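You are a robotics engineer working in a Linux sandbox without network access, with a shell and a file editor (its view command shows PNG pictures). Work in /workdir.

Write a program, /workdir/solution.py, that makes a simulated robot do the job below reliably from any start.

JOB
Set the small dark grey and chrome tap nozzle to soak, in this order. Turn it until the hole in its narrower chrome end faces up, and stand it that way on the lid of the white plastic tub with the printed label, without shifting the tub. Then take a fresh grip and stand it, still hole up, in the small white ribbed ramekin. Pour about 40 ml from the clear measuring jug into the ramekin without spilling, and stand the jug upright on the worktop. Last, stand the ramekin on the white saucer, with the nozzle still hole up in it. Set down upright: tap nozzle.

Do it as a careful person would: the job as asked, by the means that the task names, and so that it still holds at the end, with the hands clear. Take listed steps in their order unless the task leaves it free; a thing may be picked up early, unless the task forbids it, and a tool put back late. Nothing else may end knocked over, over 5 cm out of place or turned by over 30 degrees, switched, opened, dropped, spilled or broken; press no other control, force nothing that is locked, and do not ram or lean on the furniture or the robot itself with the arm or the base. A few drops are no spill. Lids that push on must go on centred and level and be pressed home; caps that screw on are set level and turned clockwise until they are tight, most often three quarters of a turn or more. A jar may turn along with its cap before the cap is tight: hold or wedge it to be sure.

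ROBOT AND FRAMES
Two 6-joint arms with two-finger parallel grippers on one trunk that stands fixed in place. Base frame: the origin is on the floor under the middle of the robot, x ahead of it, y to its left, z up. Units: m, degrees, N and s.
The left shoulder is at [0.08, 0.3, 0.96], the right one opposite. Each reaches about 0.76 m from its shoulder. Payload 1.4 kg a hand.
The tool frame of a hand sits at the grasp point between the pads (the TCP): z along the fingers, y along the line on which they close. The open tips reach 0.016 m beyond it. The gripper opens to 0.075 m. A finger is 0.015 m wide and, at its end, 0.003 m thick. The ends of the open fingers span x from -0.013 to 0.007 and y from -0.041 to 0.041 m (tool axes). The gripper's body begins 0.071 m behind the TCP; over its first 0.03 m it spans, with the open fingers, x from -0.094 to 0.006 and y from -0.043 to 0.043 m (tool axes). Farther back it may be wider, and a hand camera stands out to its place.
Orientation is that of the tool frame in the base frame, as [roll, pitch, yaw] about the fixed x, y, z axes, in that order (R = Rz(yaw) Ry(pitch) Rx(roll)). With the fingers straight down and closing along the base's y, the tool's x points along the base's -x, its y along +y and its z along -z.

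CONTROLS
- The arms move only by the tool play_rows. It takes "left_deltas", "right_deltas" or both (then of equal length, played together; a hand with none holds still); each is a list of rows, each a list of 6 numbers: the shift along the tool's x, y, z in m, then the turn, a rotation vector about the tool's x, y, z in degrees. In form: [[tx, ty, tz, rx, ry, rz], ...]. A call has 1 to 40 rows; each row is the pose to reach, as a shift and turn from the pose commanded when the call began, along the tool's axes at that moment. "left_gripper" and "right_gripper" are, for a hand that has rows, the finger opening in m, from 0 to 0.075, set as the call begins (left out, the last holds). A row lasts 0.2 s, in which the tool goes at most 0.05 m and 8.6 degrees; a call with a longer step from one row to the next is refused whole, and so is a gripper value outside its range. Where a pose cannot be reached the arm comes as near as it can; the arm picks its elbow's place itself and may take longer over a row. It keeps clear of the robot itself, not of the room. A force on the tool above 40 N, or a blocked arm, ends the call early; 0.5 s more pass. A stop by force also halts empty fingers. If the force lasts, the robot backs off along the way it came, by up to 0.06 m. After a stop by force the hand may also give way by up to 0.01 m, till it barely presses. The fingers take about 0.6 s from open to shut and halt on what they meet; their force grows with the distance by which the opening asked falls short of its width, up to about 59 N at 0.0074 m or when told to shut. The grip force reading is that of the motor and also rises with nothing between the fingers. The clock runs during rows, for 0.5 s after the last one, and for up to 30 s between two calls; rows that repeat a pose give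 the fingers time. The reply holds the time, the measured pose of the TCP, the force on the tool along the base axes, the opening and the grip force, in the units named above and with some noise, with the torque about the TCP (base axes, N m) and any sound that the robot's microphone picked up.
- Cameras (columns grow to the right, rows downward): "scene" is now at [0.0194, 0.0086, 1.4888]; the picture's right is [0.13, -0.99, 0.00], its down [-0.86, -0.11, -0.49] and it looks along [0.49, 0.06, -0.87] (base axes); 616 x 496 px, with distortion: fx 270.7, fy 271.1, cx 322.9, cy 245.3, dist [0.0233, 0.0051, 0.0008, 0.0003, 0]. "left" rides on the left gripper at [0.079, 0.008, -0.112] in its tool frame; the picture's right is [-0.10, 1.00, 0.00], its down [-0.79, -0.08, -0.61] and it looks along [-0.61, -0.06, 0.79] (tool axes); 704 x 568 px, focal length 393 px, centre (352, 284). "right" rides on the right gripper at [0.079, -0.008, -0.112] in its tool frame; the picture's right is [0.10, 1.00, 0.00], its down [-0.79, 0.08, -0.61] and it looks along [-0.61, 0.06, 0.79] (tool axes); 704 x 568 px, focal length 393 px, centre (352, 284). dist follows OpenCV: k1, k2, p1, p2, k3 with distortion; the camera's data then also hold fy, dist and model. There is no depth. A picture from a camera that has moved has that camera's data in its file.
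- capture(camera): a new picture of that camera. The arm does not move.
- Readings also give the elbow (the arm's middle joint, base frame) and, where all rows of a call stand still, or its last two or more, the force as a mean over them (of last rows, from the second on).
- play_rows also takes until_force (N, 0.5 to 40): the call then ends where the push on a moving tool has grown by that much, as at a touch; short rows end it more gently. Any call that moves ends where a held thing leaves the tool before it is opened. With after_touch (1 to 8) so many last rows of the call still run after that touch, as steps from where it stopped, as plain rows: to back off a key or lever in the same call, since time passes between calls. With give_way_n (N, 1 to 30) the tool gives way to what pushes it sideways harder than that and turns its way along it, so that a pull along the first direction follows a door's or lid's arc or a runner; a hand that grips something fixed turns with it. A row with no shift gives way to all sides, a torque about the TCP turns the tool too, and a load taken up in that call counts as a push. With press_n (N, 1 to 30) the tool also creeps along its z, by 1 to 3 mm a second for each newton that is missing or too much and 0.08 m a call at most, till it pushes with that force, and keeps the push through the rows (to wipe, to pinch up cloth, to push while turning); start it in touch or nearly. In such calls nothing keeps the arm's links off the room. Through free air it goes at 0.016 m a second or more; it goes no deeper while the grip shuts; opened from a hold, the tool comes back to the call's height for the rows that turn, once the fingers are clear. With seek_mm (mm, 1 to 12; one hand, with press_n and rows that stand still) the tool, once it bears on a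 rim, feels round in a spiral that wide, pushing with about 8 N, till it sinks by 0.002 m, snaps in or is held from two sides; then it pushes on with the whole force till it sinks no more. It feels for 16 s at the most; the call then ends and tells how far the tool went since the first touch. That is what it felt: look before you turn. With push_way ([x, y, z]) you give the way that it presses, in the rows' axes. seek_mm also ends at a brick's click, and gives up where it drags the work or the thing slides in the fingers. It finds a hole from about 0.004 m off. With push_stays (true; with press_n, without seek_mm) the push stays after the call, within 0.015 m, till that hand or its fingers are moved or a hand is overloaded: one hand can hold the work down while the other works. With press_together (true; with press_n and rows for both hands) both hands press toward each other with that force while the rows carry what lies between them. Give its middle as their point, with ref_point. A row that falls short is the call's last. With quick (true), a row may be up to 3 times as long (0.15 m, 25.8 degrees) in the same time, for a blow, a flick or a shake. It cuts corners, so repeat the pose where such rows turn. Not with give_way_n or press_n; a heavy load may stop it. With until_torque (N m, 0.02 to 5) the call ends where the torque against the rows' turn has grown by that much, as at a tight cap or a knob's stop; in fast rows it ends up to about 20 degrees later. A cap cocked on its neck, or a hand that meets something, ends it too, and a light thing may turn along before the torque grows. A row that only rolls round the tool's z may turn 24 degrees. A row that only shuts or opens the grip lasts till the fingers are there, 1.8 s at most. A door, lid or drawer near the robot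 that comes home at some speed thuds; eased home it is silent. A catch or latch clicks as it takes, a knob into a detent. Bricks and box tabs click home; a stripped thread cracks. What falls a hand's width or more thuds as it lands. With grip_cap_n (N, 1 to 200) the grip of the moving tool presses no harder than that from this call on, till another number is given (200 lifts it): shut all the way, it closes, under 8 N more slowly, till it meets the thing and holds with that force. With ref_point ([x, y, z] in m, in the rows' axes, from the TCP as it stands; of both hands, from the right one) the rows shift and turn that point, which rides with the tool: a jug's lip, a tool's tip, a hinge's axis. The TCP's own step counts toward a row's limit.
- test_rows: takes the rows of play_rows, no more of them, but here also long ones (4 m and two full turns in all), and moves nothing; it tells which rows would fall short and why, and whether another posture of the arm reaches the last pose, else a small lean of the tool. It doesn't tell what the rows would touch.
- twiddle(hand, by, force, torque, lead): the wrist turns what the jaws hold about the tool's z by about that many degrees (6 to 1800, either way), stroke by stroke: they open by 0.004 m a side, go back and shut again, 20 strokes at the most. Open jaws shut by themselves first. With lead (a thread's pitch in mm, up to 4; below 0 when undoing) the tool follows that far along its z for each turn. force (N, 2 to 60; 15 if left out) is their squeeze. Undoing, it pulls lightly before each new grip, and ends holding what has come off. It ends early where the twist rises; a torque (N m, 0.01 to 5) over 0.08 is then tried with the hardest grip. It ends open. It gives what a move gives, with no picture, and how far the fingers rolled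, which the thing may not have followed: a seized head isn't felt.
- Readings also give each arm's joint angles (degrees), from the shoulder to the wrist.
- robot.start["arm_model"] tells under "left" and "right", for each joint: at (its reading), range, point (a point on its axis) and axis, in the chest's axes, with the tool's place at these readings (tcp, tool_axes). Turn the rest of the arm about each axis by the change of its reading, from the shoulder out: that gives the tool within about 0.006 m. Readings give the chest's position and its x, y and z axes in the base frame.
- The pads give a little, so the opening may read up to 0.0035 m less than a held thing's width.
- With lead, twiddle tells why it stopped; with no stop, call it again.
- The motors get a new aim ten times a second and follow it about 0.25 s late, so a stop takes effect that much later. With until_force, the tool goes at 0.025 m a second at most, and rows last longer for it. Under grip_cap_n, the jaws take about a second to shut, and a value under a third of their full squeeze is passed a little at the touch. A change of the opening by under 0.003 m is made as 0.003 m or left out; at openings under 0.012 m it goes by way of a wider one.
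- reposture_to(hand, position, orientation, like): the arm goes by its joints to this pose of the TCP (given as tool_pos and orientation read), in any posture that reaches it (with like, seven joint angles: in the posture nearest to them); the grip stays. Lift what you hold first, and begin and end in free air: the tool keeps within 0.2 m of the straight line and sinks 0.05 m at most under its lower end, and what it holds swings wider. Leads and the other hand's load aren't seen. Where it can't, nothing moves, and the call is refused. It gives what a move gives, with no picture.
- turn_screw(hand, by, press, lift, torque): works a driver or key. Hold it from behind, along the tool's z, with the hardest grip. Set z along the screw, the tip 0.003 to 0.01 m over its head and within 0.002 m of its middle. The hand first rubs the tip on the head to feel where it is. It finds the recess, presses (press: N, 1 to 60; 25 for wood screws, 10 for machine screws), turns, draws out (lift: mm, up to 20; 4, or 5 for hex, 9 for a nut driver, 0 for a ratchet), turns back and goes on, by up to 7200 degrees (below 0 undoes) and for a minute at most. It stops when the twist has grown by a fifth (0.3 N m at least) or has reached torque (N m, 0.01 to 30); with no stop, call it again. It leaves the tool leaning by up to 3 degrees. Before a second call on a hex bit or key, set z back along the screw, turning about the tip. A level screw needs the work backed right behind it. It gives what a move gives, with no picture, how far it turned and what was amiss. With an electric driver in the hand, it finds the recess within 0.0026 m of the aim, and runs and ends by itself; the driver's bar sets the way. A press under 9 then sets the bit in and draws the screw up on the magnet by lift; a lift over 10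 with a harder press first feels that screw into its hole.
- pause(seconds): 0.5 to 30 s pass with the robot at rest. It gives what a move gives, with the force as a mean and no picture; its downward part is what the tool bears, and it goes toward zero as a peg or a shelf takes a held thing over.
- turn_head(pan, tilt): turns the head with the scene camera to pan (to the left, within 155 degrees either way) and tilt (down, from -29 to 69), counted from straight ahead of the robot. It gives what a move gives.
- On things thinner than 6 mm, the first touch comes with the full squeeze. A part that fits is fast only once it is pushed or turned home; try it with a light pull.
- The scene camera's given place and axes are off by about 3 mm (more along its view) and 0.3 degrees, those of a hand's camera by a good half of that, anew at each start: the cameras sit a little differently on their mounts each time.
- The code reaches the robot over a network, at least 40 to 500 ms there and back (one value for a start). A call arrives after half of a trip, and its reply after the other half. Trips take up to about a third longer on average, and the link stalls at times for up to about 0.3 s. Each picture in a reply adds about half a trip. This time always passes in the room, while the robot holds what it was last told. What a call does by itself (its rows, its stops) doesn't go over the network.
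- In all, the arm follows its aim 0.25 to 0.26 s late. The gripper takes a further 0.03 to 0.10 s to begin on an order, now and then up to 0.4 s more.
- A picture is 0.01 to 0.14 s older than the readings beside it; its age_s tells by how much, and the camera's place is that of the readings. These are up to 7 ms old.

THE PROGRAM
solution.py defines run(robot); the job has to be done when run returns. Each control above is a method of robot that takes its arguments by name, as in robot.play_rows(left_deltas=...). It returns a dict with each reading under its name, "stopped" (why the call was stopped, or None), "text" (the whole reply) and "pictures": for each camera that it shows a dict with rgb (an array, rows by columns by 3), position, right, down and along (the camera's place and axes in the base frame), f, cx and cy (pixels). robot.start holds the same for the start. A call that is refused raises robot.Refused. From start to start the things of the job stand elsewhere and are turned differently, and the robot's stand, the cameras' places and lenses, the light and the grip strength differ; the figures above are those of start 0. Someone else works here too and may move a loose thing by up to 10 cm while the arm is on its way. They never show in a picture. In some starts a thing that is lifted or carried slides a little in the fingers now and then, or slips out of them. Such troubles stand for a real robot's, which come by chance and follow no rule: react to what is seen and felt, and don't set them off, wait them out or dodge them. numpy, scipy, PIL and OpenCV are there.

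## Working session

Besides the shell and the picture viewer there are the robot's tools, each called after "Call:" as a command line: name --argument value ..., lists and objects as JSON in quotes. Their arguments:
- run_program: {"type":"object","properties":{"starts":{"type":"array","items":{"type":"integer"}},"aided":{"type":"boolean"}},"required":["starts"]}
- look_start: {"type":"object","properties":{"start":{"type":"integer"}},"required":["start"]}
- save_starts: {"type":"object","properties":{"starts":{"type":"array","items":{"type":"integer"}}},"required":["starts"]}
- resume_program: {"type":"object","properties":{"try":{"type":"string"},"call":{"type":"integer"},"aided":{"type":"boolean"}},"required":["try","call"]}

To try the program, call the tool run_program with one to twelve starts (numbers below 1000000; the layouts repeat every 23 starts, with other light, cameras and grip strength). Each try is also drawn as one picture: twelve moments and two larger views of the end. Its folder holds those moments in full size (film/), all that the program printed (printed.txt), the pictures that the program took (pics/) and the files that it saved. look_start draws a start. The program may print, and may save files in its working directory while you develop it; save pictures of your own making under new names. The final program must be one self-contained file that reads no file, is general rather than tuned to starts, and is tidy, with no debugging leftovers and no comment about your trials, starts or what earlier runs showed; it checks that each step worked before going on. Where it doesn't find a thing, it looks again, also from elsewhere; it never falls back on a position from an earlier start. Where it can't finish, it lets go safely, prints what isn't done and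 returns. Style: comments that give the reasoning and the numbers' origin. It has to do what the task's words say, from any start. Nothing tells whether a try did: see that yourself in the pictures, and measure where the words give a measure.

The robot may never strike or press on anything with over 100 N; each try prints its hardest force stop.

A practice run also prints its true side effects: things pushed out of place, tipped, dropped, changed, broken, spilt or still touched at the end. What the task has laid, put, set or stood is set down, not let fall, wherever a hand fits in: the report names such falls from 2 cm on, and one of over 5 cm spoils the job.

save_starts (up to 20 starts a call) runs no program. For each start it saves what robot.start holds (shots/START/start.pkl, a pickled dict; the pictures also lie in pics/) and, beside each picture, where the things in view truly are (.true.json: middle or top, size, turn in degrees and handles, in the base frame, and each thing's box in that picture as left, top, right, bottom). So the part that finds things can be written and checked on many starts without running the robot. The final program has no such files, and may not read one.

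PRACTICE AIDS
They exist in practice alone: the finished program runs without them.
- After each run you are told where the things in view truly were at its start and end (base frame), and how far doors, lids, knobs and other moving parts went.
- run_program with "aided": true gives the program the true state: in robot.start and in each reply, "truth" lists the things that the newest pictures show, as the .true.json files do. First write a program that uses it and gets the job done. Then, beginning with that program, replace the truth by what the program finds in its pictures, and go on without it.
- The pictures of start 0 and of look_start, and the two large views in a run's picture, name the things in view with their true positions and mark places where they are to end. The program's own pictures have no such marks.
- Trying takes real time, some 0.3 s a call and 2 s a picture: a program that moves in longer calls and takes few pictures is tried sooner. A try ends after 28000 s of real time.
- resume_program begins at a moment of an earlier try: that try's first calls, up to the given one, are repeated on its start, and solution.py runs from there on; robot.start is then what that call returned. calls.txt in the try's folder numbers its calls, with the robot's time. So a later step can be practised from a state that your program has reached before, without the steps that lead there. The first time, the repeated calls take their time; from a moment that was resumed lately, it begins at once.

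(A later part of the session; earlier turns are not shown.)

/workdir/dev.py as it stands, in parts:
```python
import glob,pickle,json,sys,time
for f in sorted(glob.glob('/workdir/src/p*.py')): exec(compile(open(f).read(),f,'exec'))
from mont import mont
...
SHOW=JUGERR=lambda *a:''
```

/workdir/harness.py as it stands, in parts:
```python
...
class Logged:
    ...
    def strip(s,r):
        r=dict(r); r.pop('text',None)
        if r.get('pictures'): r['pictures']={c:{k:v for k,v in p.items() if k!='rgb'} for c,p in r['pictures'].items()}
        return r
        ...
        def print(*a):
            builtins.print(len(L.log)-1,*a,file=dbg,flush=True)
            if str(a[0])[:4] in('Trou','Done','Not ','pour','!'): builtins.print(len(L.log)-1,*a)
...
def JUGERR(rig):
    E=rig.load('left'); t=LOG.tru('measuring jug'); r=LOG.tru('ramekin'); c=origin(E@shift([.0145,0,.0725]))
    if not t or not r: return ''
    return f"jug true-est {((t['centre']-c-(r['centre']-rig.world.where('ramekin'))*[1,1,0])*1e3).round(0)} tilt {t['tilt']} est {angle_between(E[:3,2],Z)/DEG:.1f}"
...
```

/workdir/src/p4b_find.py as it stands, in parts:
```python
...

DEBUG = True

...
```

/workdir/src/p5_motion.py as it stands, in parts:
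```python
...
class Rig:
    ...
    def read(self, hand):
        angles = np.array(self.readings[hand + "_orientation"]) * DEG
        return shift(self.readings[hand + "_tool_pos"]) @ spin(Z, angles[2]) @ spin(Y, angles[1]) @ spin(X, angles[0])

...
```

```bash
cd /workdir; cat src/p6_nozzle.py
```

```text
# ---------------------------------------------------------------- keeping track of the white things

WORK_AREA = np.array([0.6, -0.05, WORKTOP]), (0.3, 0.52)  # middle and half widths of the worktop within reach
MOVED = 0.13  # someone may shift a thing by 10 cm


def seat(world, name):
    """The middle of the surface on which a white thing bears another."""
    return world.where(name) + SEATS[name] * Z


def seek(world, view, name, middle, half):
    """Take a white thing's place from a picture. Tells whether it was found."""
    place = find_white(world, view, name, middle, half)
    if place is not None:
        world.put(name, place, middle[2])
    return place is not None


def glance(rig, lost=()):
    """Look with the head, and follow up the white things that seem moved, but for those already given up as lost."""
    world, view = rig.world, rig.view("scene")
    seen = world.see(view)
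    for name in seen:
        if not seen[name] and name not in lost:
            seek(world, view, name, world.where(name), MOVED)
    return view, seen


def survey(rig, names):
    """Seek white things with the head, the idle arms being out of its view."""
    world = rig.world
    for hand in set(SIDE) - set(rig.held):
        rig.park(hand)
    for pan, tilt in ((0, 52), (-15, 44), (15, 44)):
        rig.call("turn_head", pan=pan, tilt=tilt)
        view, seen = glance(rig, names)
        names = [name for name in names if not seen.get(name)]
        for name in names:
            world.floor.pop(name, None)
        names = [name for name in names if not seek(world, view, name, *WORK_AREA)]
        world.see(view)
        if not names:
            return
    if names != ["ramekin"] or "saucer" not in world.floor:
        raise Trouble("can't find the " + " or the ".join(names))
    world.put("ramekin", world.where("saucer")[:2], seat(world, "saucer")[2])  # there it shows only from close by


def spot(rig, view, name):
    """Whether a picture shows a white thing, at its place or moved from it."""
    world = rig.world
    if world.see(view).get(name):
        return True
    regions = [(world.where(name) * [1, 1, 0] + WORKTOP * Z, MOVED)]
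    if name == "ramekin" and "saucer" in world.floor:
        regions.append((seat(world, "saucer"), 0.03))
    return any(seek(world, view, name, *region) and world.see(view).get(name) for region in regions)


def visit(rig, hand, name, distance=0.25, pitch=25 * DEG):
    """Have a close look at a white thing, wherever it is by now. Returns the picture."""
    for _ in range(3):
        before = rig.world.where(name)
        view = rig.look(hand, before + RINGS[name][-1][1] / 2 * Z, distance, pitch)
        if not spot(rig, view, name):
            survey(rig, [name])
        elif np.linalg.norm(rig.world.where(name) - before) < 0.04:
            return view
    raise Trouble(f"can't get a clear view of the {name}")


def prepare(rig):
    """Clear the head's view, find the vessels, and learn how each camera sits."""
    for hand in SIDE:
        rig.play(hand, np.linspace(rig.q(hand), rig.tipped_back(hand, rig.q(hand), ALOFT), 9), BRISK, OPEN)
        rig.park(hand)
    survey(rig, ["bowl", "saucer", "tub", "ramekin"])  # the large ones first: they could pass for a small one
    for hand in SIDE:
        rig.world.see_fingers(View(hand, rig.call("capture", camera=hand)["pictures"][hand]), rig.gap(hand))
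    orient(rig, "left")
    sight_jug(rig, "left")


def orient(rig, hand):
    """Learn an arm's errors from a wide view: among several things, one that was moved can't mislead."""
    world = rig.world
    slot = world.slot[hand, "joints"]
    for distance in (0.38, 0.44, 0.34):
        if world.covariance[slot[3], slot[3]] < (1.5 * DEG) ** 2:
            return
        names = ["tub", "saucer", "bowl" if hand == "right" else "ramekin"]
        world.see(rig.look(hand, np.mean([world.where(name) for name in names], 0), distance, 30 * DEG))


def step_aside(rig, hand, view, name):
    """Shift the hand to where its camera sees a thing past the fingers and their load, if there is such a place."""
    world = rig.world
    offsets = 0.04 * np.stack(grid(range(-4, 5), range(-4, 5), range(3)), -1)
    lengths = np.linalg.norm(offsets, axis=1)
    edge = carry(world.pose(name), TOP_EDGES[name])
    shown = sample(view.free, view.project(edge, shift(offsets) @ view.pose)).mean(-1)
    ways = shift(offsets[:, None] * np.linspace(0, 1, 7)[:, None]) @ rig.tool(hand)
    comfort = rig.comfort(hand, ways, rig.gap(hand), 0.03, load=rig.held.get(hand))
    able = (comfort >= np.minimum(comfort[:, :1] - 0.03, 0.6)).all(-1) & (lengths > 0.05)
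    if DEBUG: k = np.argmax(np.where(able, np.minimum(shown, 0.7) - 2 * lengths, -np.inf)); print('   aside', offsets[k], shown[k], able.sum())
    if able.any():
        rig.follow(hand, ways[np.argmax(np.where(able, np.minimum(shown, 0.7) - 2 * lengths, -np.inf))])


def in_place(rig, hand, name, steps=2):
    """Check that nobody has moved a thing that the hand is about to touch.

    The hand looks, then the head. If neither sees it there, the hand steps aside, as it may hide it.
    """
    world = rig.world
    before, way, verdicts = world.where(name), [], []

    def look(camera):
        view = rig.view(camera)
        seen = world.see(view, name)
        if seen.get(name) is False and "fallen" in world.features(name):  # its glint tells more than its edges
            seen[name] = find_nozzle(world, view, None, np.append(before[:2], WORKTOP), 0.004, True)[0] > 0.45
        verdicts.extend(seen[thing] for thing in (name, name == "nozzle" and world.host) if thing in seen)
        if DEBUG and (not any(verdicts) or way or camera != hand): print('  confirm', name, camera, len(way), seen, (world.where(name) - before)[:2] * 1e3)
        return view

    while True:
        view = look(hand)
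        if not any(verdicts):
            look("scene")
        if any(verdicts) or len(way) == steps:
            break
        way.append(rig.tool(hand))
        step_aside(rig, hand, view, name)
    if verdicts and not any(verdicts) or np.linalg.norm(world.where(name) - before) > 0.015:
        return False
    for pose in reversed(way):
        rig.slide(hand, pose)
    return True  # or it was hidden all along: then only the touch will tell


def reach_for(rig, hand, name, grip, gap, back):
    """Bring the open hand to a grip on a thing; back(distance, pose) tells the way that it comes."""
    world = rig.world
    rig.travel(hand, back(0.05, world.pose(name) @ grip), gap=gap)
    if not in_place(rig, hand, name):
        raise Trouble(f"the {name} is not where it was")
    for distance in (0.03, 0.0):
        goal = back(distance, world.pose(name) @ grip)
        rig.slide(hand, goal, GENTLE)
        rig.settle(hand, goal, tries=2)
        if np.linalg.norm(origin(goal) - origin(rig.tool(hand))) > 0.008:
            raise Trouble(f"something keeps the hand from the {name}")
    if DEBUG: d = difference(goal, rig.tool(hand)); print('  at', d[:3] * 1e3, d[3:] / DEG, world.pose(name)[:3, 3], SHOW(name))


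def put_back(rig, hand):
    """Set a load down where it was taken, or on the nearest free spot if something stands there by now."""
    name, hold = rig.held[hand]
    place, floor = rig.taken[hand][:2]
    if name == "nozzle":
        rig.travel(hand, drawn_back(0.04, place @ inverse(hold)), CALM)
    else:
        offsets = places_about(np.zeros(3), 0.08, 0.01)
        places = shift(offsets) @ place
        comfort = rig.comfort(hand, places @ inverse(hold), HANDLE_GAP, 0.015, ["worktop"], (name, hold))
        place = places[np.argmax(np.minimum(comfort, 0.6) - 3 * np.linalg.norm(offsets, axis=1))]
        rig.ferry(hand, raised_by(CARRIED, place))
    rig.set_down(hand, place, floor)


# ---------------------------------------------------------------- the nozzle

NOZZLE_GAP = 0.044  # 6 mm to spare on each side of the thread
THREAD = shift(0.047 * Z)  # where the pads take the nozzle


def nozzle_grip(around, pitch, roll, lying):
    """A grip on the thread, in the nozzle's frame."""
    # A dish lets the tips reach only 6 mm past a lying nozzle's axis. A standing one is taken twice as deep.
    return THREAD @ pointing(around, pitch, roll) @ shift([0, 0, -0.01] if lying else [0.003, 0, -0.004])


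def peer(rig, hand, point, distance):
    """Look down at a point of the worktop, from where the vessels hide least. Returns the picture, or None."""
    world = rig.world
    poses, cost = rig.vantages(hand, point + 0.02 * Z, distance, -10 * DEG)
    comfort = rig.comfort(hand, poses, OPEN, 0.07)
    if comfort.max() < 0.5:
        return None
    sight = origin(poses @ world.mounts[hand]) - point
    hidden = 0.04 - world.room(point + np.linspace(0.1, 0.7, 9)[:, None] * sight[:, None], 0.0, ["nozzle", "worktop"])
    rig.travel(hand, poses[np.argmin(cost + 10 * np.maximum(0.5 - comfort, 0) + 30 * np.maximum(hidden, 0))], gap=OPEN)
    view = rig.view(hand)
    world.see(view)
    return view


def nozzle_views(rig, hand):
    """Pictures of where the nozzle may be, the nearest to its last place first.

    Each comes with what would bear the nozzle there, and with the middle and half width of the region.
    """
    world = rig.world
    last = world.where("nozzle" if "nozzle" in world.floor else "bowl")
    tiles = places_about(last * [1, 1, 0] + WORKTOP * Z, 0.42, 0.14)
    tiles = tiles[(np.abs(tiles - WORK_AREA[0])[:, :2] < WORK_AREA[1]).all(1) & (tiles[:, 0] < 0.7)]  # beyond is clutter
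    regions = [(host, seat(world, host), 1.0 if host == world.host else 0.05) for host in RINGS]
    regions += [(None, tile, -0.01) for tile in tiles]
    for host, middle, size in sorted(regions, key=lambda region: np.linalg.norm((region[1] - last)[:2]) - region[2]):
        if host:
            for distance, pitch in ((0.22, 20 * DEG), (0.2, 2 * DEG)):
                view = visit(rig, hand, host, distance, pitch)
                yield view, host, seat(world, host), {"bowl": 0.026, "ramekin": 0.021, "tub": 0.04, "saucer": 0.056}[host]
        elif view := peer(rig, hand, middle, 0.27):
            yield view, None, middle, 0.09
            # Its band may be hidden or in shadow, but the chrome glints: by about 0.8, as little else does.
            spots = places_about(middle, 0.16, 0.004)
            busy = sample(blur(glints(world, view), 8), view.project(spots + 0.02 * Z))
            if busy.max() > 0.72 and (view := peer(rig, hand, spots[busy.argmax()], 0.24)):
                yield view, None, spots[busy.argmax()], 0.05


def locate_nozzle(rig, hand):
    """Find the nozzle, and whether it stands or lies. Returns the picture."""
    world = rig.world

    def credit(host, place, lying):
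        """A worse fit will do for what is known already, the more so once drops may break up its outline."""
        if place is None or not host or (host, lying) != (world.host, world.lying):
            return 0.0
        return 0.22 if world.water and np.linalg.norm(place[:2] - world.where("nozzle")[:2]) < 0.01 else 0.07

    def best_fit(view, host, middle, half):
        found = [(*find_nozzle(world, view, host, middle, half, lying), lying) for lying in (False, True)]
        if DEBUG: print('nozzle', host, middle, [(round(f[0], 2), f[1]) for f in found], SHOW('nozzle'))
        return max(((fits + credit(host, place, lying), place, lying) for fits, place, lying in found),
                   key=lambda entry: entry[0])

    for view, host, middle, half in nozzle_views(rig, hand):
        fits, place, lying = best_fit(view, host, middle, half)
        found = fits > 0.67  # right fits reach 0.74 and more, those in the wrong attitude 0.65 at most
        if host is None and fits > 0.47:  # gleams on the worktop may pass for it, but they don't stay put
            middle = np.append(place[:2], WORKTOP)
            view = peer(rig, hand, middle, 0.19) or view
            fits, place, lying = best_fit(view, None, middle, 0.03)
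            found = fits > 0.535 and np.linalg.norm(place[:2] - middle[:2]) < 0.01
        if found:
            world.host, world.lying = host, lying
            world.put("nozzle", place, middle[2])
            world.see(view, "nozzle")
            return view
    raise Trouble("can't find the nozzle")


def standing_poses(rig, hand, point, grips, leans=(0, 3, 6)):
    """For each grip that points along x, the best tool pose to stand the nozzle at a point, and its comfort."""
    # The nozzle may lean a little as it is let go, if that eases the wrist: it topples only from 35 degrees.
    sides, leans = grid(np.arange(-180, 180, 6) * DEG, np.array(leans) * DEG)
    feet = raised_by(0.018 * np.sin(np.abs(leans)), shift(point) @ spin(Z, sides))
    poses = feet @ spin(Y, leans) @ grips[:, None]
    ways = np.stack([poses, raised_by(0.05, poses), drawn_back(0.03, poses)], -3)
    comfort = np.minimum(rig.comfort(hand, ways[..., 1:, :, :], NOZZLE_GAP, 0.02, ["nozzle"]).min(-1),
                         rig.comfort(hand, poses, NOZZLE_GAP, 0.008, ["nozzle"]))
    aside = np.abs(wrap(sides - azimuth_of(point - arm_base(hand))))
    best = np.argmax(comfort - 0.1 * aside - 3 * np.abs(leans), -1)
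    return poses[np.arange(len(best)), best], comfort[np.arange(len(best)), best]


def nozzle_comfort(rig, hand, poses, gap, host=None):
    """How well the open hand can come to the nozzle in each of these poses."""
    ways = drawn_back([0, 0.025, 0.05], poses[..., None, :, :])
    if host:  # a dish leaves little room
        return rig.comfort(hand, ways, gap, 0.004, ["nozzle"]).min(-1)
    # Beside a vessel its thin rim could pass between the hand's balls, unless these keep 4 mm away.
    return 1.5 * rig.comfort(hand, ways, gap, 0.012, ["nozzle"]).min(-1) - 0.5


def plan_nozzle(rig, hand, point):
    """A grip that suits both taking the nozzle and standing it at a point.

    Returns its comfort, the grip to come with, and the grip as it will be once the jaws have shut.
    """
    world = rig.world
    # In the bowl the hand can only slant with its slim camera side toward the wall, hence both rolls.
    pitch, roll = grid(np.arange(40, 96, 5) * DEG, [0, np.pi]) if world.lying else grid(np.arange(20, 61, 5) * DEG, [0])
    stand = standing_poses(rig, hand, point, nozzle_grip(0 * pitch, pitch, roll, world.lying))[1]
    if world.lying:  # the jaws turn it into line as they shut, so the hand may come a little askew
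        around, skew = grid(np.arange(-42, 43, 3) * DEG, np.array([0, -10, 10]) * DEG)
    else:
        around, skew = grid(np.arange(-180, 180, 10) * DEG, [0.0])
    nozzle = world.pose("nozzle")
    grips = nozzle_grip(around, pitch[:, None], roll[:, None], world.lying)
    poses = spin(Z, skew, origin(nozzle @ THREAD)) @ nozzle @ grips
    take = nozzle_comfort(rig, hand, poses, NOZZLE_GAP, world.host)
    aside = around if world.lying else wrap(azimuth_of(poses[..., :3, 2]) - azimuth_of(origin(nozzle) - arm_base(hand)))
    cost = np.abs(skew) + 0.1 * np.abs(aside) + 0.2 * np.abs(pitch - 35 * DEG)[:, None]
    comfort = np.minimum(take, stand[:, None])
    k, n = np.unravel_index(np.argmax(comfort - cost), cost.shape)
    if DEBUG: print('plan', pitch[k] / DEG, roll[k] / DEG, around[n] / DEG, skew[n] / DEG, take[k, n], stand[k])
    return comfort[k, n], inverse(nozzle) @ poses[k, n], grips[k, n]


def lying_places(rig, hand):
    """Where the nozzle could be laid for a good grip on its thread: (host, its height, poses, their merits)."""
    world = rig.world
    spots = places_about(WORK_AREA[0] - 0.1 * X, (0.08, 0.3), 0.04)  # off the front edge and the clutter
    spots = spots[world.room(spots[:, None], 0.05, ["nozzle", "worktop"]) > 0]
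    around, pitch, roll = grid(np.array([-20, 0, 20]) * DEG, np.array([55, 70]) * DEG, [0, np.pi])
    for host, cost in (("bowl", 0.0), (None, 0.1), ("tub", 0.5)):  # off the tub's lid it might roll
        points = seat(world, host)[None] if host else spots
        places = (shift(points)[:, None] @ spin(Z, np.arange(-180, 180, 15) * DEG) @ LYING).reshape(-1, 4, 4)
        later = nozzle_comfort(rig, hand, places[:, None] @ nozzle_grip(around, pitch, roll, True), NOZZLE_GAP, host)
        good = later.max(-1) > 0.5
        if good.any():
            yield host, points[0, 2], places[good], -cost - np.linalg.norm(origin(places[good]) - world.where("nozzle"), axis=1)


def free_nozzle(rig, hand):
    """Lay a nozzle anew that lies too awkwardly to be stood up, taking it by its thread, its band or its two ends."""
    world = rig.world
    nozzle = world.pose("nozzle")
    ways = [(height, width, pitch, roll) for height, width in ((0.047, 0.032), (0.01, 0.04))
            for pitch in np.arange(50, 131, 10) * DEG for roll in (0, np.pi)]
    ways += [(NOZZLE_LENGTH / 2, NOZZLE_LENGTH, np.pi / 2, roll) for roll in (-np.pi / 2, np.pi / 2)]
    around, skew = grid(np.arange(-60, 61, 10) * DEG, np.arange(-30, 31, 15) * DEG)
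    targets, plans = list(lying_places(rig, hand)), []
    for height, width, pitch, roll in ways:
        pads = shift(height * Z)
        grips = pads @ pointing(around, pitch, roll) @ shift(-0.01 * Z)
        poses = spin(Z, skew, origin(nozzle @ pads)) @ nozzle @ grips
        take = nozzle_comfort(rig, hand, poses, width + 0.012, world.host)
        take = np.where(take > 0.1, take - 0.2 * np.abs(around) - np.abs(skew), -np.inf)
        k = take.argmax()
        for host, floor, places, merits in targets * bool(np.isfinite(take[k])):
            rolled = places @ spin(Z, np.arange(-40, 41, 20) * DEG - around[k])[:, None]  # it is round, after all
            put = nozzle_comfort(rig, hand, rolled @ grips[k], width + 0.016, host)
            put = np.where(put > 0.1, put + merits, -np.inf)
            plans.append((take[k] + put.max(), inverse(nozzle) @ poses[k], grips[k], width,
                          rolled.reshape(-1, 4, 4)[put.argmax()], floor, host))
    if not any(np.isfinite(plan[0]) for plan in plans):
        raise Trouble("no grip on the nozzle can be reached")
    merit, grip, aligned, width, place, floor, host = max(plans, key=lambda plan: plan[0])
    if DEBUG: print('free', merit, width, host, origin(place), place[:3, 2])
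    reach_for(rig, hand, "nozzle", grip, width + 0.012, drawn_back)
    rig.take(hand, "nozzle", (width - 0.005, width + 0.004), 40, inverse(aligned))
    world.host = None
    rig.withdraw(hand, 0.04)
    rig.travel(hand, drawn_back(0.04, place @ aligned), CALM)
    if host and not in_place(rig, hand, host):
        raise Trouble(f"the {host} is not where it was")
    rig.set_down(hand, place, floor)
    world.host = host


def stand_nozzle(rig, target):
    """Take the nozzle from where it is, and stand it hole up on the tub or in the ramekin."""
    world, hand = rig.world, "right"
    rig.park("left")
    orient(rig, hand)
    visit(rig, hand, target)
    locate_nozzle(rig, hand)
    if world.lying and target != "tub":  # the grip that turns it up would not fit into the ramekin
        stand_nozzle(rig, "tub")
    comfort, grip, aligned = plan_nozzle(rig, hand, seat(world, target))
    if comfort < 0.1 and world.lying:
        free_nozzle(rig, hand)
        locate_nozzle(rig, hand)
        comfort, grip, aligned = plan_nozzle(rig, hand, seat(world, target))
    if comfort < 0.1:
        raise Trouble("no grip on the nozzle can be reached")
    reach_for(rig, hand, "nozzle", grip, NOZZLE_GAP, drawn_back)
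    rig.take(hand, "nozzle", (0.028, 0.035), 40, inverse(aligned))
    world.host = None
    rig.withdraw(hand, 0.04) if world.lying else rig.lift(hand, 0.03)

    def standing():
        grip = inverse(rig.held[hand][1])
        grip = spin(Z, -azimuth_of(grip[:3, 2])) @ grip
        return standing_poses(rig, hand, seat(world, target), grip[None], range(-15, 16, 3))[0][0]

    for _ in range(3):
        rig.travel(hand, raised_by(0.05, standing()), CALM)
        if in_place(rig, hand, target):
            break
        if not spot(rig, rig.view("scene"), target):
            visit(rig, hand, target)
    else:
        raise Trouble(f"the {target} won't stay put")
    rig.check_hold(hand, rig.view(hand))
    if DEBUG: print('  est', origin(rig.load(hand) @ shift(0.029 * Z)), angle_between(rig.load(hand)[:3, 2], Z) / DEG, SHOW('nozzle'))
    rig.set_down(hand, standing() @ rig.held[hand][1], seat(world, target)[2])
    if DEBUG: print('left', SHOW('nozzle', target))
    locate_nozzle(rig, hand)
    if world.host != target or world.lying:
        raise Trouble("the nozzle didn't stay standing")


def keep_nozzle_up(rig):
    """See that the nozzle stands hole up in the ramekin, and stand it there again if not. Returns a picture of it."""
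    view = locate_nozzle(rig, "right")
    if rig.world.host == "ramekin" and not rig.world.lying:
        return view
    stand_nozzle(rig, "ramekin")
    return visit(rig, "right", "ramekin")
```

```bash
cd /workdir; cat src/p7_jug.py src/p8_pour.py src/p9_ramekin.py; cat harness.py e0.py ed.py
```

```text
# ---------------------------------------------------------------- the jug

HANDLE_GAP, WALL_GAP = 0.03, 0.022
# The jaws take the handle's bar from the side, one finger passing between it and the jug. This is the
# deepest grip that leaves about a centimetre between that finger's slanting back and the handle's
# bridge, between the palm and the rim, and between the camera and the worktop.
HANDLE_GRIP = shift([0.094, 0, 0.068]) @ pointing(-90 * DEG, 67 * DEG) @ shift(-0.001 * Z)
CARRIED = 0.03  # low enough to land upright after a slip, high enough not to drag after a slide
LIP_HEIGHT = WORKTOP + 0.072  # 2.6 cm above the ramekin's rim, and just above the nozzle
DRY_TILT = 48 * DEG  # up to this tilt the jug keeps half a litre


def wall_grip(radius, top, around, way, pitch, depth=0.02):
    """A pinch on the wall of a round vessel, in its frame; `way` is 1 or -1 for the way that the hand faces."""
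    # A finger is a wedge of 48 degrees. It bears 2 mm behind the middle of where it crosses the rim,
    # and that point is put on the wall.
    ahead = depth * (np.tan(pitch) - np.tan(48 * DEG - pitch)) / 2 + 0.002
    tip = np.stack(np.broadcast_arrays(radius, way * ahead, top - depth), -1)
    return spin(Z, around) @ shift(tip) @ pointing(way * np.pi / 2, pitch) @ shift(-0.016 * Z)


def landing(world, heading):
    """Where the stream is to enter the ramekin: it runs along the gap beside the nozzle, where that is wider."""
    middle, nozzle = world.where("ramekin"), world.where("nozzle")
    aside = level(heading + np.pi / 2)
    off = ((nozzle - middle) * aside).sum(-1, keepdims=True)
    return middle + aside * (off - np.where(off > -0.002, 1, -1) * (RAMEKIN_INSIDE + 0.009)) / 2


def pouring(spot, heading, tilt):
    """The jug's poses for pouring onto a spot, toward an azimuth. It tilts about its lip, as low as its foot allows."""
    heading, tilt = np.broadcast_arrays(heading, tilt)
    # The stream lands 0 to 1 cm ahead of the lip. While nothing can run, the jug keeps farther off.
    back = 0.01 + 0.07 * np.clip(1 - tilt / DRY_TILT, 0, 1)
    lip = spot + (LIP_HEIGHT - WORKTOP) * Z - back[..., None] * level(heading)
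    poses = shift(lip) @ spin(Z, heading + np.pi) @ spin(Y, -tilt) @ shift(-LIP)
    foot = origin(poses @ shift(-JUG_FOOT * X))[..., 2]
    return raised_by(np.maximum(WORKTOP + CARRIED - foot, 0), poses)


def sight_jug(rig, hand, aside=0.0):
    """Find the jug's rim from above: where it was last, or else wherever the arm could take it.

    Returns its place, and whether its spout showed well.
    """
    world = rig.world

    def best_fit(middle, distance, half, side=aside):
        view = rig.look(hand, middle + JUG_HEIGHT * Z, distance, 15 * DEG, azimuth_of(middle - arm_base(hand)) + side)
        world.see(view)
        return view, *find_jug(world, view, middle, half)

    def guesses():
        if "jug" in world.floor:
            yield world.where("jug")
        for y in (-0.05, -0.25, 0.15):  # from far off the rim is too faint to be sure of
            _, place, rim, _ = best_fit(arm_base(hand) * [1, 1, 0] + [0.42, y, WORKTOP], 0.32, 0.16)
            if DEBUG: print('  jug?', place, rim)
            if rim > 0.45:
                yield np.append(place[:2], WORKTOP)

    for guess in guesses():
        view, place, rim, spout = best_fit(guess, 0.22, MOVED)
        if 0.45 < rim <= FOUND:  # light things behind it may break up the rim, so look from another side
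            view, place, rim, spout = best_fit(np.append(place[:2], WORKTOP), 0.22, 0.03, aside + 30 * DEG)
        if DEBUG: print('  jug', place, rim, spout, SHOW('jug'))
        if rim > FOUND:
            off = place - world.x[world.slot["jug"]]
            if np.linalg.norm(off[:2]) > 0.005 or abs(wrap(off[2])) > 6 * DEG:
                world.put("jug", place)
            world.see(view, "jug")
            return place, spout > 0.5
    raise Trouble("can't find the jug")


def locate_jug(rig, hand):
    """Find how the jug stands and is turned. Its spout is faint, so two views have to agree."""
    earlier = []
    for aside in np.array([-15, 25, -45, 5, 50, -30]) * DEG:
        place, clear = sight_jug(rig, hand, aside)
        if clear:
            if any(np.linalg.norm((place - p)[:2]) < 0.02 and abs(wrap(place - p)[2]) < 6 * DEG for p in earlier):
                return
            earlier.append(place)
    raise Trouble("can't make out the jug's spout")


def handle_comfort(rig, hand, poses):
    """How well the hand can take the jug by its handle and lift it, in each of these poses."""
    tools = poses @ HANDLE_GRIP
    ways = np.stack([tools, drawn_back(0.05, tools), raised_by(CARRIED, tools)], -3)
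    return rig.comfort(hand, ways, HANDLE_GAP, 0.015, ["jug"]).min(-1)


def plan_turn(rig, hand):
    """A pinch on the jug's rim and a turn that brings the handle to the hand, or as near as one stroke can."""
    world = rig.world
    jug = world.pose("jug")
    turns = np.arange(-180, 181, 5) * DEG
    value = np.minimum(handle_comfort(rig, hand, jug @ spin(Z, turns)), 1.0)
    side = azimuth_of(origin(jug) - arm_base(hand)) + 100 * DEG  # the middle of the turns that suit the arm
    left = np.abs(wrap(azimuth_of(jug[:3, 0]) + turns - side))
    around, way, pitch = grid(np.arange(-140, 141, 10) * DEG, [-1, 1], np.array([24, 40]) * DEG)
    grips = wall_grip(JUG_RADIUS - 0.002, JUG_HEIGHT, around, way, pitch)
    tools = (jug @ spin(Z, turns)) @ grips[:, None]
    able = rig.comfort(hand, raised_by([0.0, 0.03], tools[..., None, :, :]), WALL_GAP, 0.02, ["jug"]).min(-1)
    handle = carry(raised_by(0.01, jug @ spin(Z, turns)), HANDLE)
    able = np.minimum(able, world.room(handle, 0.01, ["jug"]) / 0.01)
    middle = len(turns) // 2
    for half in (able[:, middle:], able[:, middle::-1]):  # a stroke is as good as its worst part
        half[:] = np.minimum.accumulate(half, 1)
    score = np.minimum(able, 0.6) + 0.5 * np.clip(value, 0, 1) - 0.3 * left - 0.05 * np.abs(turns) - 0.5 * pitch[:, None]
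    score[(able < 0.25) | (np.abs(around) < 40 * DEG)[:, None]] = -np.inf  # the handle is in the way there
    k, n = np.unravel_index(np.argmax(score), score.shape)
    if DEBUG: print('turn', around[k] / DEG, way[k], pitch[k] / DEG, turns[n] / DEG, able[k, n], value[n], left[n] / DEG)
    if not np.isfinite(score[k, n]) or n == middle:
        raise Trouble("the jug's handle can't be turned toward the hand")
    return grips[k], turns[n]


def turn_jug(rig, hand):
    """Pinch the jug's rim, lift it a little and turn it on the spot."""
    world = rig.world
    grip, angle = plan_turn(rig, hand)
    reach_for(rig, hand, "jug", grip, WALL_GAP, raised_by)
    start = world.pose("jug")
    rig.take(hand, "jug", (0.0015, 0.008), 200)
    rig.lift(hand, 0.015)
    rig.follow(hand, raised_by(0.015, start @ spin(Z, np.linspace(0, angle, 24)) @ grip))
    rig.set_down(hand, start @ spin(Z, angle), WORKTOP)


def take_jug(rig, hand):
    world = rig.world
    for _ in range(5):
        locate_jug(rig, hand)
        if handle_comfort(rig, hand, world.pose("jug")) > 0.6:
            break
        turn_jug(rig, hand)
    else:
        raise Trouble("the jug's handle stays out of reach")
    # The hand comes down close beside the jug, so it halts just above the rim's height to look once more.
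    above = raised_by(0.11, drawn_back([0.05, 0.02, -0.01], world.pose("jug") @ HANDLE_GRIP))
    rig.travel(hand, above[np.argmax(np.minimum(world.ease(hand, above), 5 * DEG))], gap=HANDLE_GAP)
    if not in_place(rig, hand, "jug"):
        raise Trouble("the jug is not where it was")
    reach_for(rig, hand, "jug", HANDLE_GRIP, HANDLE_GAP, drawn_back)
    rig.take(hand, "jug", (0.005, 0.013), 200)
# ---------------------------------------------------------------- pouring

AMOUNT, ENOUGH = 40, 35  # ml; to less than the second, more is added


def plan_watch(rig, hand, pourer, heading):
    """A pose in which a hand's camera sees into the ramekin from across the jug, clear of the pour. Also its cost."""
    world = rig.world
    target = world.where("ramekin") + 0.035 * Z
    poses, cost = rig.vantages(hand, target, 0.24, 20 * DEG, heading + np.pi - 20 * DEG)
    sight = origin(poses @ world.mounts[hand]) - target
    parts = np.linspace(0.2, 1, 12)
    clear = world.room(target + parts[:, None] * sight[:, None], 0.05 * (1 - parts), ["ramekin", "nozzle", "worktop"])
    comfort = np.minimum(rig.comfort(hand, poses, OPEN, 0.06), clear / 0.01)
    able = (comfort > 0.3) & (angle_between(sight, Z) < 57 * DEG)  # from lower down the near rim hides the floor
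    poses, cost, comfort = poses[able], cost[able], comfort[able]
    body = rig.body(hand, world.readings_for(hand, poses)[0], OPEN)
    for jug in pouring(landing(world, heading), heading, np.array([0, 45, 70, 85]) * DEG):
        q = world.readings_for(pourer, jug @ HANDLE_GRIP)[0]
        comfort = np.minimum(comfort, apart(body, rig.body(pourer, q, 0.01, ("jug", inverse(HANDLE_GRIP)))) / 0.06)
    if not (comfort > 0.3).any():
        return None, np.inf
    cost = np.where(comfort > 0.3, cost + 10 * np.maximum(0.6 - comfort, 0), np.inf)
    return poses[cost.argmin()], cost.min()


def plan_pour(rig, hand, eye):
    """The azimuth to pour toward, and the pose in which the other hand is to watch."""
    world, (_, hold) = rig.world, rig.held[hand]
    headings = np.arange(-180, 180, 6) * DEG
    jugs = pouring(landing(world, headings[:, None]), headings[:, None], np.arange(0, 91, 10) * DEG)
    comfort = rig.comfort(hand, jugs @ inverse(hold), 0.01, 0.015, load=("jug", hold)).min(-1)
    natural = azimuth_of(world.where("ramekin") - arm_base(hand)) + azimuth_of(inverse(hold)[:3, 2])
    merit = comfort - 0.2 * np.abs(wrap(headings - natural))
    best = -np.inf, None, None
    for k in np.argsort(-merit):
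        if comfort[k] > 0.1 and merit[k] - 0.16 > best[0]:  # the best of views costs 0.4
            pose, cost = plan_watch(rig, eye, hand, headings[k])
            if merit[k] - 0.4 * cost > best[0]:
                best = merit[k] - 0.4 * cost, headings[k], pose
    if best[1] is None:
        raise Trouble("the jug can't reach the ramekin where the other hand could watch")
    return best[1:]


def inside_ramekin(world, view):
    """A mask of what shows through the ramekin's opening, less the nozzle."""
    shown = view.free & view.cover(carry(world.pose("ramekin"), circle(RAMEKIN_INSIDE, 0.046)), -1)
    for part in NOZZLE_PARTS:
        shown &= 1 - view.cover(carry(world.pose("nozzle"), part[::4]), 2)
    return shown


def stirred(world, view, earlier):
    """Whether the ramekin's floor has changed between two pictures, as it does with the first millilitre."""
    change = np.log((blur(view.grey, 1) + 5) / (blur(earlier.grey, 1) + 5))
    floor = inside_ramekin(world, view) & view.cover(carry(world.pose("ramekin"), circle(RAMEKIN_INSIDE, 0.012)))
    exposure = np.median(change[view.cover(carry(world.pose("ramekin"), BODIES["ramekin"][::4])) > floor])
    return np.sum(np.abs(change[floor > 0] - exposure) > 0.15) > 0.04 * floor.sum()  # grain alone reaches 0.02


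def water_in(world, view, wet):
    """The water in the ramekin in ml. It is bluish, which makes a step in colour on the far inner wall."""
    ramekin = world.where("ramekin")
    around = azimuth_of(ramekin - origin(view.pose)) + np.arange(-70, 71, 2) * DEG
    heights = np.arange(0.008, 0.04, 0.00025)  # from the floor up
    uv = view.project(ramekin + RAMEKIN_INSIDE * level(around) + heights[:, None, None] * Z)
    red, _, blue = np.moveaxis(sample(view.rgb, uv) + 5, -1, 0)
    shown = sample(inside_ramekin(world, view).astype(np.float32), uv) > 0.99
    window = np.repeat([1, -1], 16) / 16  # 4 mm below a height less 4 mm above it
    steps = sliding_window_view(np.log(blue / red), 32, 0) @ window
    valid = sliding_window_view(shown, 32, 0).all(-1)
    response = (steps * valid).sum(1) / np.maximum(valid.sum(1), 6)
    # The floor's edge makes a step too, so the highest good one counts. A dry wall gives up to 0.014.
    least = max(0.02 if wet else 0.032, 0.7 * response.max())
    found = np.flatnonzero((response > least) & (response == maximum_filter1d(response, 17)))
    if DEBUG: view.debug = heights[response.argmax() + 16] * 1e3, response.max(), heights[found + 16] * 1e3
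    # From height to amount by a line through amounts that were poured out and measured.
    return max(heights[found[-1] + 16] - 0.0118, 0) * 3840 if len(found) else 0.0


def line_up(rig, hand, eye):
    """Bring the jug beside the ramekin, under the other hand's eye. Returns the azimuth to pour toward."""
    world = rig.world

    def still_there(view):
        if not spot(rig, view, "ramekin"):
            survey(rig, ["ramekin"])
            return False
        return np.linalg.norm(world.where("ramekin") - before) < 0.015

    for _ in range(4):
        before = world.where("ramekin")
        heading, vantage = plan_pour(rig, hand, eye)
        rig.travel(eye, vantage, gap=OPEN)
        if still_there(rig.view(eye)):
            rig.lift(hand, CARRIED)
            rig.ferry(hand, pouring(landing(world, heading), heading, 0.0))
            if still_there(rig.view(eye)):
                return heading
    raise Trouble("can't get the jug and the ramekin together")


def pour(rig, hand, eye):
    """Tilt the jug step by step till the ramekin holds the amount."""
    world = rig.world
    heading = line_up(rig, hand, eye)
    place, target, tilt = world.where("ramekin"), landing(world, heading), DRY_TILT
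    running = False

    def tool_at(tilts):
        return pouring(target, heading, tilts) @ inverse(rig.held[hand][1])

    def gauge(earlier=None):
        """Take a picture; learn from it how much water has run, and whether the lip is still in its place."""
        nonlocal running
        if rig.gap(hand) < rig.taken[hand].width - 0.001:  # the bar's edges are rounded
            raise Trouble("the jug's handle has slid to the fingertips")
        view = rig.view(eye)
        if not world.see(view, "nozzle").get("ramekin") or np.linalg.norm(world.where("ramekin") - place) > 0.008:
            raise Trouble("lost sight of the ramekin")
        running = running or earlier is not None and stirred(world, view, earlier)
        reading = water_in(world, view, running or world.water > 0)
        world.water = reading if earlier is None else max(reading, world.water)  # ripples may spoil a reading
        # Only a clear slide counts, and only as a shift: a scatter in the tilt would upset the flow.
        rig.check_hold(hand, view, LIP, least=0.006, enough=0.45)
        return view

    try:
        rig.follow(hand, tool_at(np.linspace(0, tilt, 10)))
        rig.check_hold(hand, rig.view(eye))
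        rig.settle(hand, tool_at(tilt))
        view = gauge()
        if DEBUG: print('   dry', view.debug, JUGERR(rig))
        # A degree of tilt lifts about 15 ml above the lip. That runs off as over a weir, at 0.05 ml/s
        # times its amount to the power of 1.5. A halt takes about as long as from one picture to the
        # next, so the last rise is to come once more.
        fine = 0.5
        while world.water < ENOUGH and tilt < 85 * DEG:
            rise = flow = 0.0
            while world.water + rise < AMOUNT - 0.5 and tilt < 85 * DEG:
                before, time = world.water, rig.readings["time"]
                on_its_way = (flow / 0.05) ** (2 / 3)
                tilt += np.clip((AMOUNT + 4 - before - on_its_way) / 15, 0, fine if running or before else 1) * DEG
                rig.follow(hand, tool_at([tilt]), GENTLE)
                view = gauge(view)
                rise = np.clip(world.water - before, 0, 8)  # more is a level that has just begun to show
                flow = rise / (rig.readings["time"] - time)
                if DEBUG and running: print(f"   t{time:.1f} tilt {tilt / DEG:.1f} {world.water:.1f} ml flow {flow:.1f}", view.debug)
            rig.follow(hand, tool_at([tilt - 5 * DEG]))
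            view, fine = gauge(), 0.15  # the old tilt alone will bring what the halt held back
            if DEBUG: print('   halt', world.water)
    finally:
        if hand in rig.held:
            if DEBUG: print('   end', JUGERR(rig))
            rig.follow(hand, tool_at(np.linspace(angle_between(rig.load(hand)[:3, 2], Z), 0, 15)[1:]))


def fill_ramekin(rig):
    """Pour the amount into the ramekin, and stand the jug where it was."""
    world, hand, eye = rig.world, "left", "right"
    if world.water < ENOUGH:
        keep_nozzle_up(rig)
        rig.park(eye)
        take_jug(rig, hand)
        pour(rig, hand, eye)
        put_back(rig, hand)
    rig.park(eye)
    sight_jug(rig, hand)  # only an upright jug shows its rim as a level ring
    rig.park(hand)
    if DEBUG: print('poured', world.water, SHOW('jug'))
    if world.water < ENOUGH:
        raise Trouble(f"the ramekin holds only {world.water:.0f} ml")
# ---------------------------------------------------------------- the ramekin

OVER_SAUCER = 0.034  # clears the saucer's rim by 1.4 cm


def plan_ramekin(rig, hand, way):
    """A pinch on the ramekin's wall (it is wider than the jaws open), and its pose on the saucer.

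    Returns their merit, the grip, and that pose from the saucer's seat.
    """
    world = rig.world
    ramekin, middle = world.pose("ramekin"), seat(world, "saucer")
    around = np.arange(-180, 180, 3) * DEG
    # A deep pinch holds best; it ends just above the water. A flat hand reaches farthest, but it has to
    # pinch higher up to keep its camera off the worktop.
    pitch = np.array([30, 40, 48, 54, 57, 57, 60]) * DEG
    depth = np.array([0.022, 0.022, 0.022, 0.022, 0.019, 0.015, 0.015])
    grips = wall_grip(0.042, 0.046, around, way, pitch[:, None], depth[:, None])

    def comfort(poses, ignore, wanted):
        return rig.comfort(hand, poses, WALL_GAP, wanted, ["ramekin", *ignore])

    tools = ramekin @ grips
    take = np.minimum(comfort(raised_by([0, 0.045], tools[:, :, None]), ["nozzle"], 0.01).min(-1),
                      comfort(tools, [], 0.006) + 0.3)  # the nozzle leaves little room
    # The saucer may be at the very end of the arm's reach. Only then may the ramekin stay a little
    # short of its middle, where it rests on the edge of the well.
    short = np.array([0, 0.004, 0.008])
    places = shift(-short[:, None] * level(azimuth_of(middle - arm_base(hand)))) @ shift(-origin(ramekin)) @ ramekin
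    tools = shift(middle) @ places @ grips[:, :, None]
    put = comfort(raised_by([0, 0.028], tools[..., None, :, :]), ["nozzle"], 0.01).min(-1)
    put = np.where(short > 0, np.minimum(put, 0.3 - 15 * short), put)
    turns = wrap(around - around[:, None])
    both = np.minimum(take[:, :, None], put.max(-1)[:, None])
    merits = np.where(both > 0.1, both - 0.1 * np.abs(turns), -np.inf) + (25 * depth - 0.3 * pitch)[:, None, None]
    best = -np.inf, None, None
    for k in np.argsort(-merits.max((1, 2))):  # the way counts too: a low one is the safest
        a, b = np.unravel_index(merits[k].argmax(), turns.shape)
        if merits[k, a, b] > best[0]:
            place = places[put[k, b].argmax()] @ spin(Z, turns[a, b])
            path, cost = rig.route(hand, ("ramekin", inverse(grips[k, a])), raised_by(OVER_SAUCER, ramekin),
                                   shift(world.where("saucer") + OVER_SAUCER * Z) @ place, ["ramekin", "nozzle", "saucer"])
            if DEBUG: print(f"ramekin {hand} {way} p{pitch[k] / DEG:.0f} d{depth[k]} turn {turns[a, b] / DEG:.0f} take {take[k, a]:.2f} put {put[k, b].max():.2f} short {short[put[k, b].argmax()]} cost {cost:.0f} top {(path @ inverse(grips[k, a]))[:, 2, 3].max() - WORKTOP:.3f} merit {merits[k, a, b] - cost / 400:.2f}")
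            best = max(best, (merits[k, a, b] - cost / 400, grips[k, a], place), key=lambda plan: plan[0])
    return best


def stand_ramekin(rig):
    """Carry the ramekin to the saucer, with whichever hand has the better way."""
    world = rig.world
    visit(rig, "right", "saucer", 0.3, 35 * DEG)
    view = keep_nozzle_up(rig)
    if DEBUG: print('volume', water_in(world, view, True), view.debug)
    plans = [(*plan_ramekin(rig, hand, way), hand) for hand in SIDE for way in (-1, 1)]
    merit, grip, place, hand = max(plans, key=lambda plan: plan[0])
    if not np.isfinite(merit):
        raise Trouble("no grip on the ramekin reaches to the saucer")
    rig.park(OTHER[hand])
    if hand == "left":
        visit(rig, hand, "saucer", 0.3, 35 * DEG)
        visit(rig, hand, "ramekin")
    reach_for(rig, hand, "ramekin", grip, WALL_GAP, raised_by)
    rig.take(hand, "ramekin", (0.004, 0.013), 200)
    del world.floor["nozzle"]  # it rides along
    rig.lift(hand, OVER_SAUCER)
    rig.ferry(hand, shift(world.where("saucer") + OVER_SAUCER * Z) @ place, ["saucer"])
    if not in_place(rig, hand, "saucer", steps=0):  # the water stays low
        raise Trouble("the saucer is not where it was")
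    rig.check_hold(hand, rig.view(hand), np.zeros(3), enough=SEEN)  # the well is only 2 mm wider than the foot
    rig.set_down(hand, shift(seat(world, "saucer")) @ place, seat(world, "saucer")[2])
    if DEBUG: print('left', SHOW('ramekin', 'saucer', 'nozzle'))


def check_result(rig):
    """Look the finished job over with the hands clear."""
    world = rig.world
    rig.park("left")
    view = keep_nozzle_up(rig)
    if DEBUG: print('volume', water_in(world, view, True), view.debug, (world.where("ramekin") - world.where("saucer")) * 1e3)
    if np.linalg.norm(world.where("ramekin") - seat(world, "saucer")) > 0.02:
        stand_ramekin(rig)
        raise Trouble("the ramekin had to be stood on the saucer again")
    rig.park("right")


# ---------------------------------------------------------------- the job

STEPS = [
    ("find the things", prepare),
    ("stand the nozzle hole up on the tub's lid", lambda rig: stand_nozzle(rig, "tub")),
    ("stand the nozzle in the ramekin", lambda rig: stand_nozzle(rig, "ramekin")),
    ("pour 40 ml into the ramekin and stand the jug up", fill_ramekin),
    ("stand the ramekin on the saucer", stand_ramekin),
    ("check the result", check_result),
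]
TRIES = 8


def let_go(rig):
    """After trouble, set down whatever is held and take the hands off things."""
    for hand in SIDE:
        for _ in range(3):
            try:
                if hand in rig.held:
                    glance(rig)
                    put_back(rig, hand)
                elif not rig.parked(hand):
                    rig.withdraw(hand)
                break
            except (Trouble, rig.robot.Refused) as trouble:
                print(f"Trouble in letting go: {trouble}.")


def run(robot):
    rig = Rig(robot)
    for number, (text, step) in enumerate(STEPS):
        for _ in range(TRIES):
            try:
                if rig.held:
                    raise Trouble("a hand is still full")
                step(rig)
                break
            except (Trouble, robot.Refused) as trouble:
                print(f"Trouble ({text}): {trouble}.")
                let_go(rig)
        else:
            print("Not done: " + "; ".join(text for text, _ in STEPS[number:]) + ".")
            return
    print("Done.")
# ---- development harness (not part of the final program)
import pickle, traceback, builtins
np.set_printoptions(precision=4,suppress=True,linewidth=200)
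DEBUG=True
class Logged:
    def __init__(s,robot): s.r=robot; s.start=robot.start; s.Refused=robot.Refused; s.log=[('start',{},s.strip(robot.start))]; s.last=dict(robot.start); s.notes=[]; s.rig=None
    def strip(s,r):
        r=dict(r); r.pop('text',None)
        if r.get('pictures'): r['pictures']={c:{k:v for k,v in p.items() if k!='rgb'} for c,p in r['pictures'].items()}
        return r
    def __getattr__(s,name):
        def f(**kw):
            st=pickle.dumps({k:(v.__dict__ if k=='world' else {h:tuple(t) for h,t in v.items()} if k=='taken' else v) for k,v in s.rig.__dict__.items() if k not in('robot','readings','first_view')}) if s.rig else None
            r=getattr(s.r,name)(**kw); s.log.append((name,kw,{**s.strip(r),'state':st})); s.last.update(r); return r
        return f
    def tru(s,name,src=None):
        t=[x for x in (src or s.last).get('truth',[]) if x['name']==name and (name=='used saucer' or 'centre' in x)]
        return t[0] if t else None
    def show(s,*names):
        names=[{'nozzle':'tap nozzle','tub':'tub lid','jug':'measuring jug','bowl':'noodle bowl'}.get(n,n) for n in names]
        return ' '.join(f"{n.split()[-1]}:{t['centre']} y{t['yaw']:.0f} t{t['tilt']}" for n in names for t in [s.tru(n)] if t)
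_init=Rig.__init__
def _new(self,robot): _init(self,robot); robot.rig=self
Rig.__init__=_new
def restored(L,run,call):
    log=pickle.load(open(f'/workdir/runs/{run}/log.pkl','rb'))[0]; rig=Rig.__new__(Rig); st=pickle.loads(log[call+1][2]['state'])
    rig.world=World.__new__(World); rig.world.water=0.; rig.world.__dict__.update(st.pop('world')); rig.__dict__.update(st); rig.robot=L; rig.readings={}; rig.taken={h:Taken(*t) for h,t in st.get('taken',{}).items()}
    for _,_,r in log[:call+1]: rig.readings.update(r)
    if log[call+1][0]=='play_rows':
        for h in SIDE:
            if h+'_deltas' in log[call+1][1]:
                d=np.array(log[call+1][1][h+'_deltas'][-1]); rig.aim[h]=backward(h,forward(h,rig.aim[h])[0]@inverse(shift(d[:3])@turn(d[3:]*DEG)))[0]
    L.log[:]=log[:call+1]; L.last={**rig.readings,**L.last}; rig.readings.pop('state',None); L.rig=rig; return rig
def logged(job):
    def run(robot):
        global SHOW,print,LOG
        LOG=L=Logged(robot); SHOW=L.show; dbg=open('dbg.txt','w')
        def print(*a):
            builtins.print(len(L.log)-1,*a,file=dbg,flush=True)
            if str(a[0])[:4] in('Trou','Done','Not ','pour','!'): builtins.print(len(L.log)-1,*a)
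        try: job(L)
        except Exception: traceback.print_exc(file=__import__('sys').stdout)
        finally: pickle.dump((L.log,L.notes),open('log.pkl','wb'))
    return run
def JUGERR(rig):
    E=rig.load('left'); t=LOG.tru('measuring jug'); r=LOG.tru('ramekin'); c=origin(E@shift([.0145,0,.0725]))
    if not t or not r: return ''
    return f"jug true-est {((t['centre']-c-(r['centre']-rig.world.where('ramekin'))*[1,1,0])*1e3).round(0)} tilt {t['tilt']} est {angle_between(E[:3,2],Z)/DEG:.1f}"
def steps(rig,a,b):
    for text,step in STEPS[a:b]:
        for _ in range(3):
            try: step(rig); print('!',text,'ok'); break
            except Trouble as t: print('Trouble',t); let_go(rig)
        else: return
def drop(L,rig,h,gap=.05,away=None):
    L.play_rows(**{h+'_deltas':[[0]*6]*3,h+'_gripper':gap})
    if away: held=rig.held.pop(h); rig.withdraw(h,away); rig.held[h]=held
    try: rig.grip(h,0.0)
    except Trouble as t: print('!',t,SHOW('nozzle','jug','ramekin'))
    let_go(rig)
run=logged(run)
def sub(f,a,b,n=1):
    f={'G':'src/p1_geom.py','V':'src/p2_view.py','S':'src/p3_shapes.py','W':'src/p4_world.py','F':'src/p4b_find.py','M':'src/p5_motion.py','N':'src/p6_nozzle.py','J':'src/p7_jug.py','P':'src/p8_pour.py','R':'src/p9_ramekin.py'}.get(f,f)
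    s=open(f).read(); assert s.count(a)>=1,(f,a); assert n==0 or s.count(a)==n,(f,a,s.count(a)); open(f,'w').write(s.replace(a,b))
```

```bash
cd /workdir; cat > build.py <<'E'
import glob,re
s=''.join(open(f).read() for f in sorted(glob.glob('src/p*.py')))
s='\n'.join(l for l in s.split('\n') if not l.strip().startswith('if DEBUG') and l!='DEBUG = True')
s=re.sub(r'\n{4,}','\n\n\n',s)
s=re.sub(r'\n+(# -{20,})',r'\n\n\n\1',s).rstrip('\n')+'\n'
open('final.py','w').write(s)
for i,l in enumerate(s.split('\n'),1):
    if len(l)>120: print(i,len(l),l)
    if re.search('DEBUG|SHOW|JUGERR|debug',l): print('LEFT',i,l)
print(s.count('\n'),'lines')
E
python build.py; python -m pyflakes final.py; python -m pycodestyle --max-line-length=120 final.py | head; python --version; cat ev.py
```

```text
1215 138             off = np.column_stack([0.02 * (aside - 6)[:, None] * sideways + 0.015 * up[:, None] * Z, (twist - 3)[:, None] * 10 * DEG * Z])
1562 121     tiles = tiles[(np.abs(tiles - WORK_AREA[0])[:, :2] < WORK_AREA[1]).all(1) & (tiles[:, 0] < 0.7)]  # beyond is clutter
1569 122                 yield view, host, seat(world, host), {"bowl": 0.026, "ramekin": 0.021, "tub": 0.04, "saucer": 0.056}[host]
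1669 128             yield host, points[0, 2], places[good], -cost - np.linalg.norm(origin(places[good]) - world.where("nozzle"), axis=1)
1867 121     score = np.minimum(able, 0.6) + 0.5 * np.clip(value, 0, 1) - 0.3 * left - 0.05 * np.abs(turns) - 0.5 * pitch[:, None]
2115 123                                    shift(world.where("saucer") + OVER_SAUCER * Z) @ place, ["ramekin", "nozzle", "saucer"])
2198 lines
Python 3.13.15
# ev.py run... : moves of things while not held, and slides in the hand
from dev import *
for run in sys.argv[1:]:
  for d in sorted(glob.glob(f'runs/{run}*')):
    L,_=load2(d[5:]); last={}; out=[]
    for i,(n,kw,r) in enumerate(L):
        if not r.get('state'): continue
        st=pickle.loads(r['state']); held={v[0] for v in st['held'].values()}
        if 'ramekin' in held: held.add('nozzle')
        for t in r.get('truth',[]):
            if 'centre' not in t or t['name'] in('tub lid',): continue
            k={v:k for k,v in NAMES.items()}.get(t['name'],t['name']); c=np.array(t['centre'])
            if k in last and k not in held and last[k][3] not in ('held',):
                dd=c-last[k][0]; dy=wrap((t.get('yaw',0)-last[k][1])*DEG)/DEG
                if np.linalg.norm(dd)>.0035 or abs(dy)>8: out.append(f"  {last[k][2]}->{i} {n[:4]} {'L' if 'left_deltas' in kw else 'R'} {k} {(dd*1e3).round().astype(int)} y{dy:.0f} t{t.get('tilt')} grip {kw.get('right_gripper',kw.get('left_gripper'))}")
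            last[k]=c,t.get('yaw',0),i,'held' if k in held else ''
        if r.get('stopped') and n!='capture' and (i==0 or L[i-1][2].get('stopped')!=r['stopped']): out.append(f"  {i} stopped {r['stopped']}")
    print(d[5:]); print('\n'.join(out))
python3.13: No module named pyflakes
python3.13: No module named pycodestyle
```

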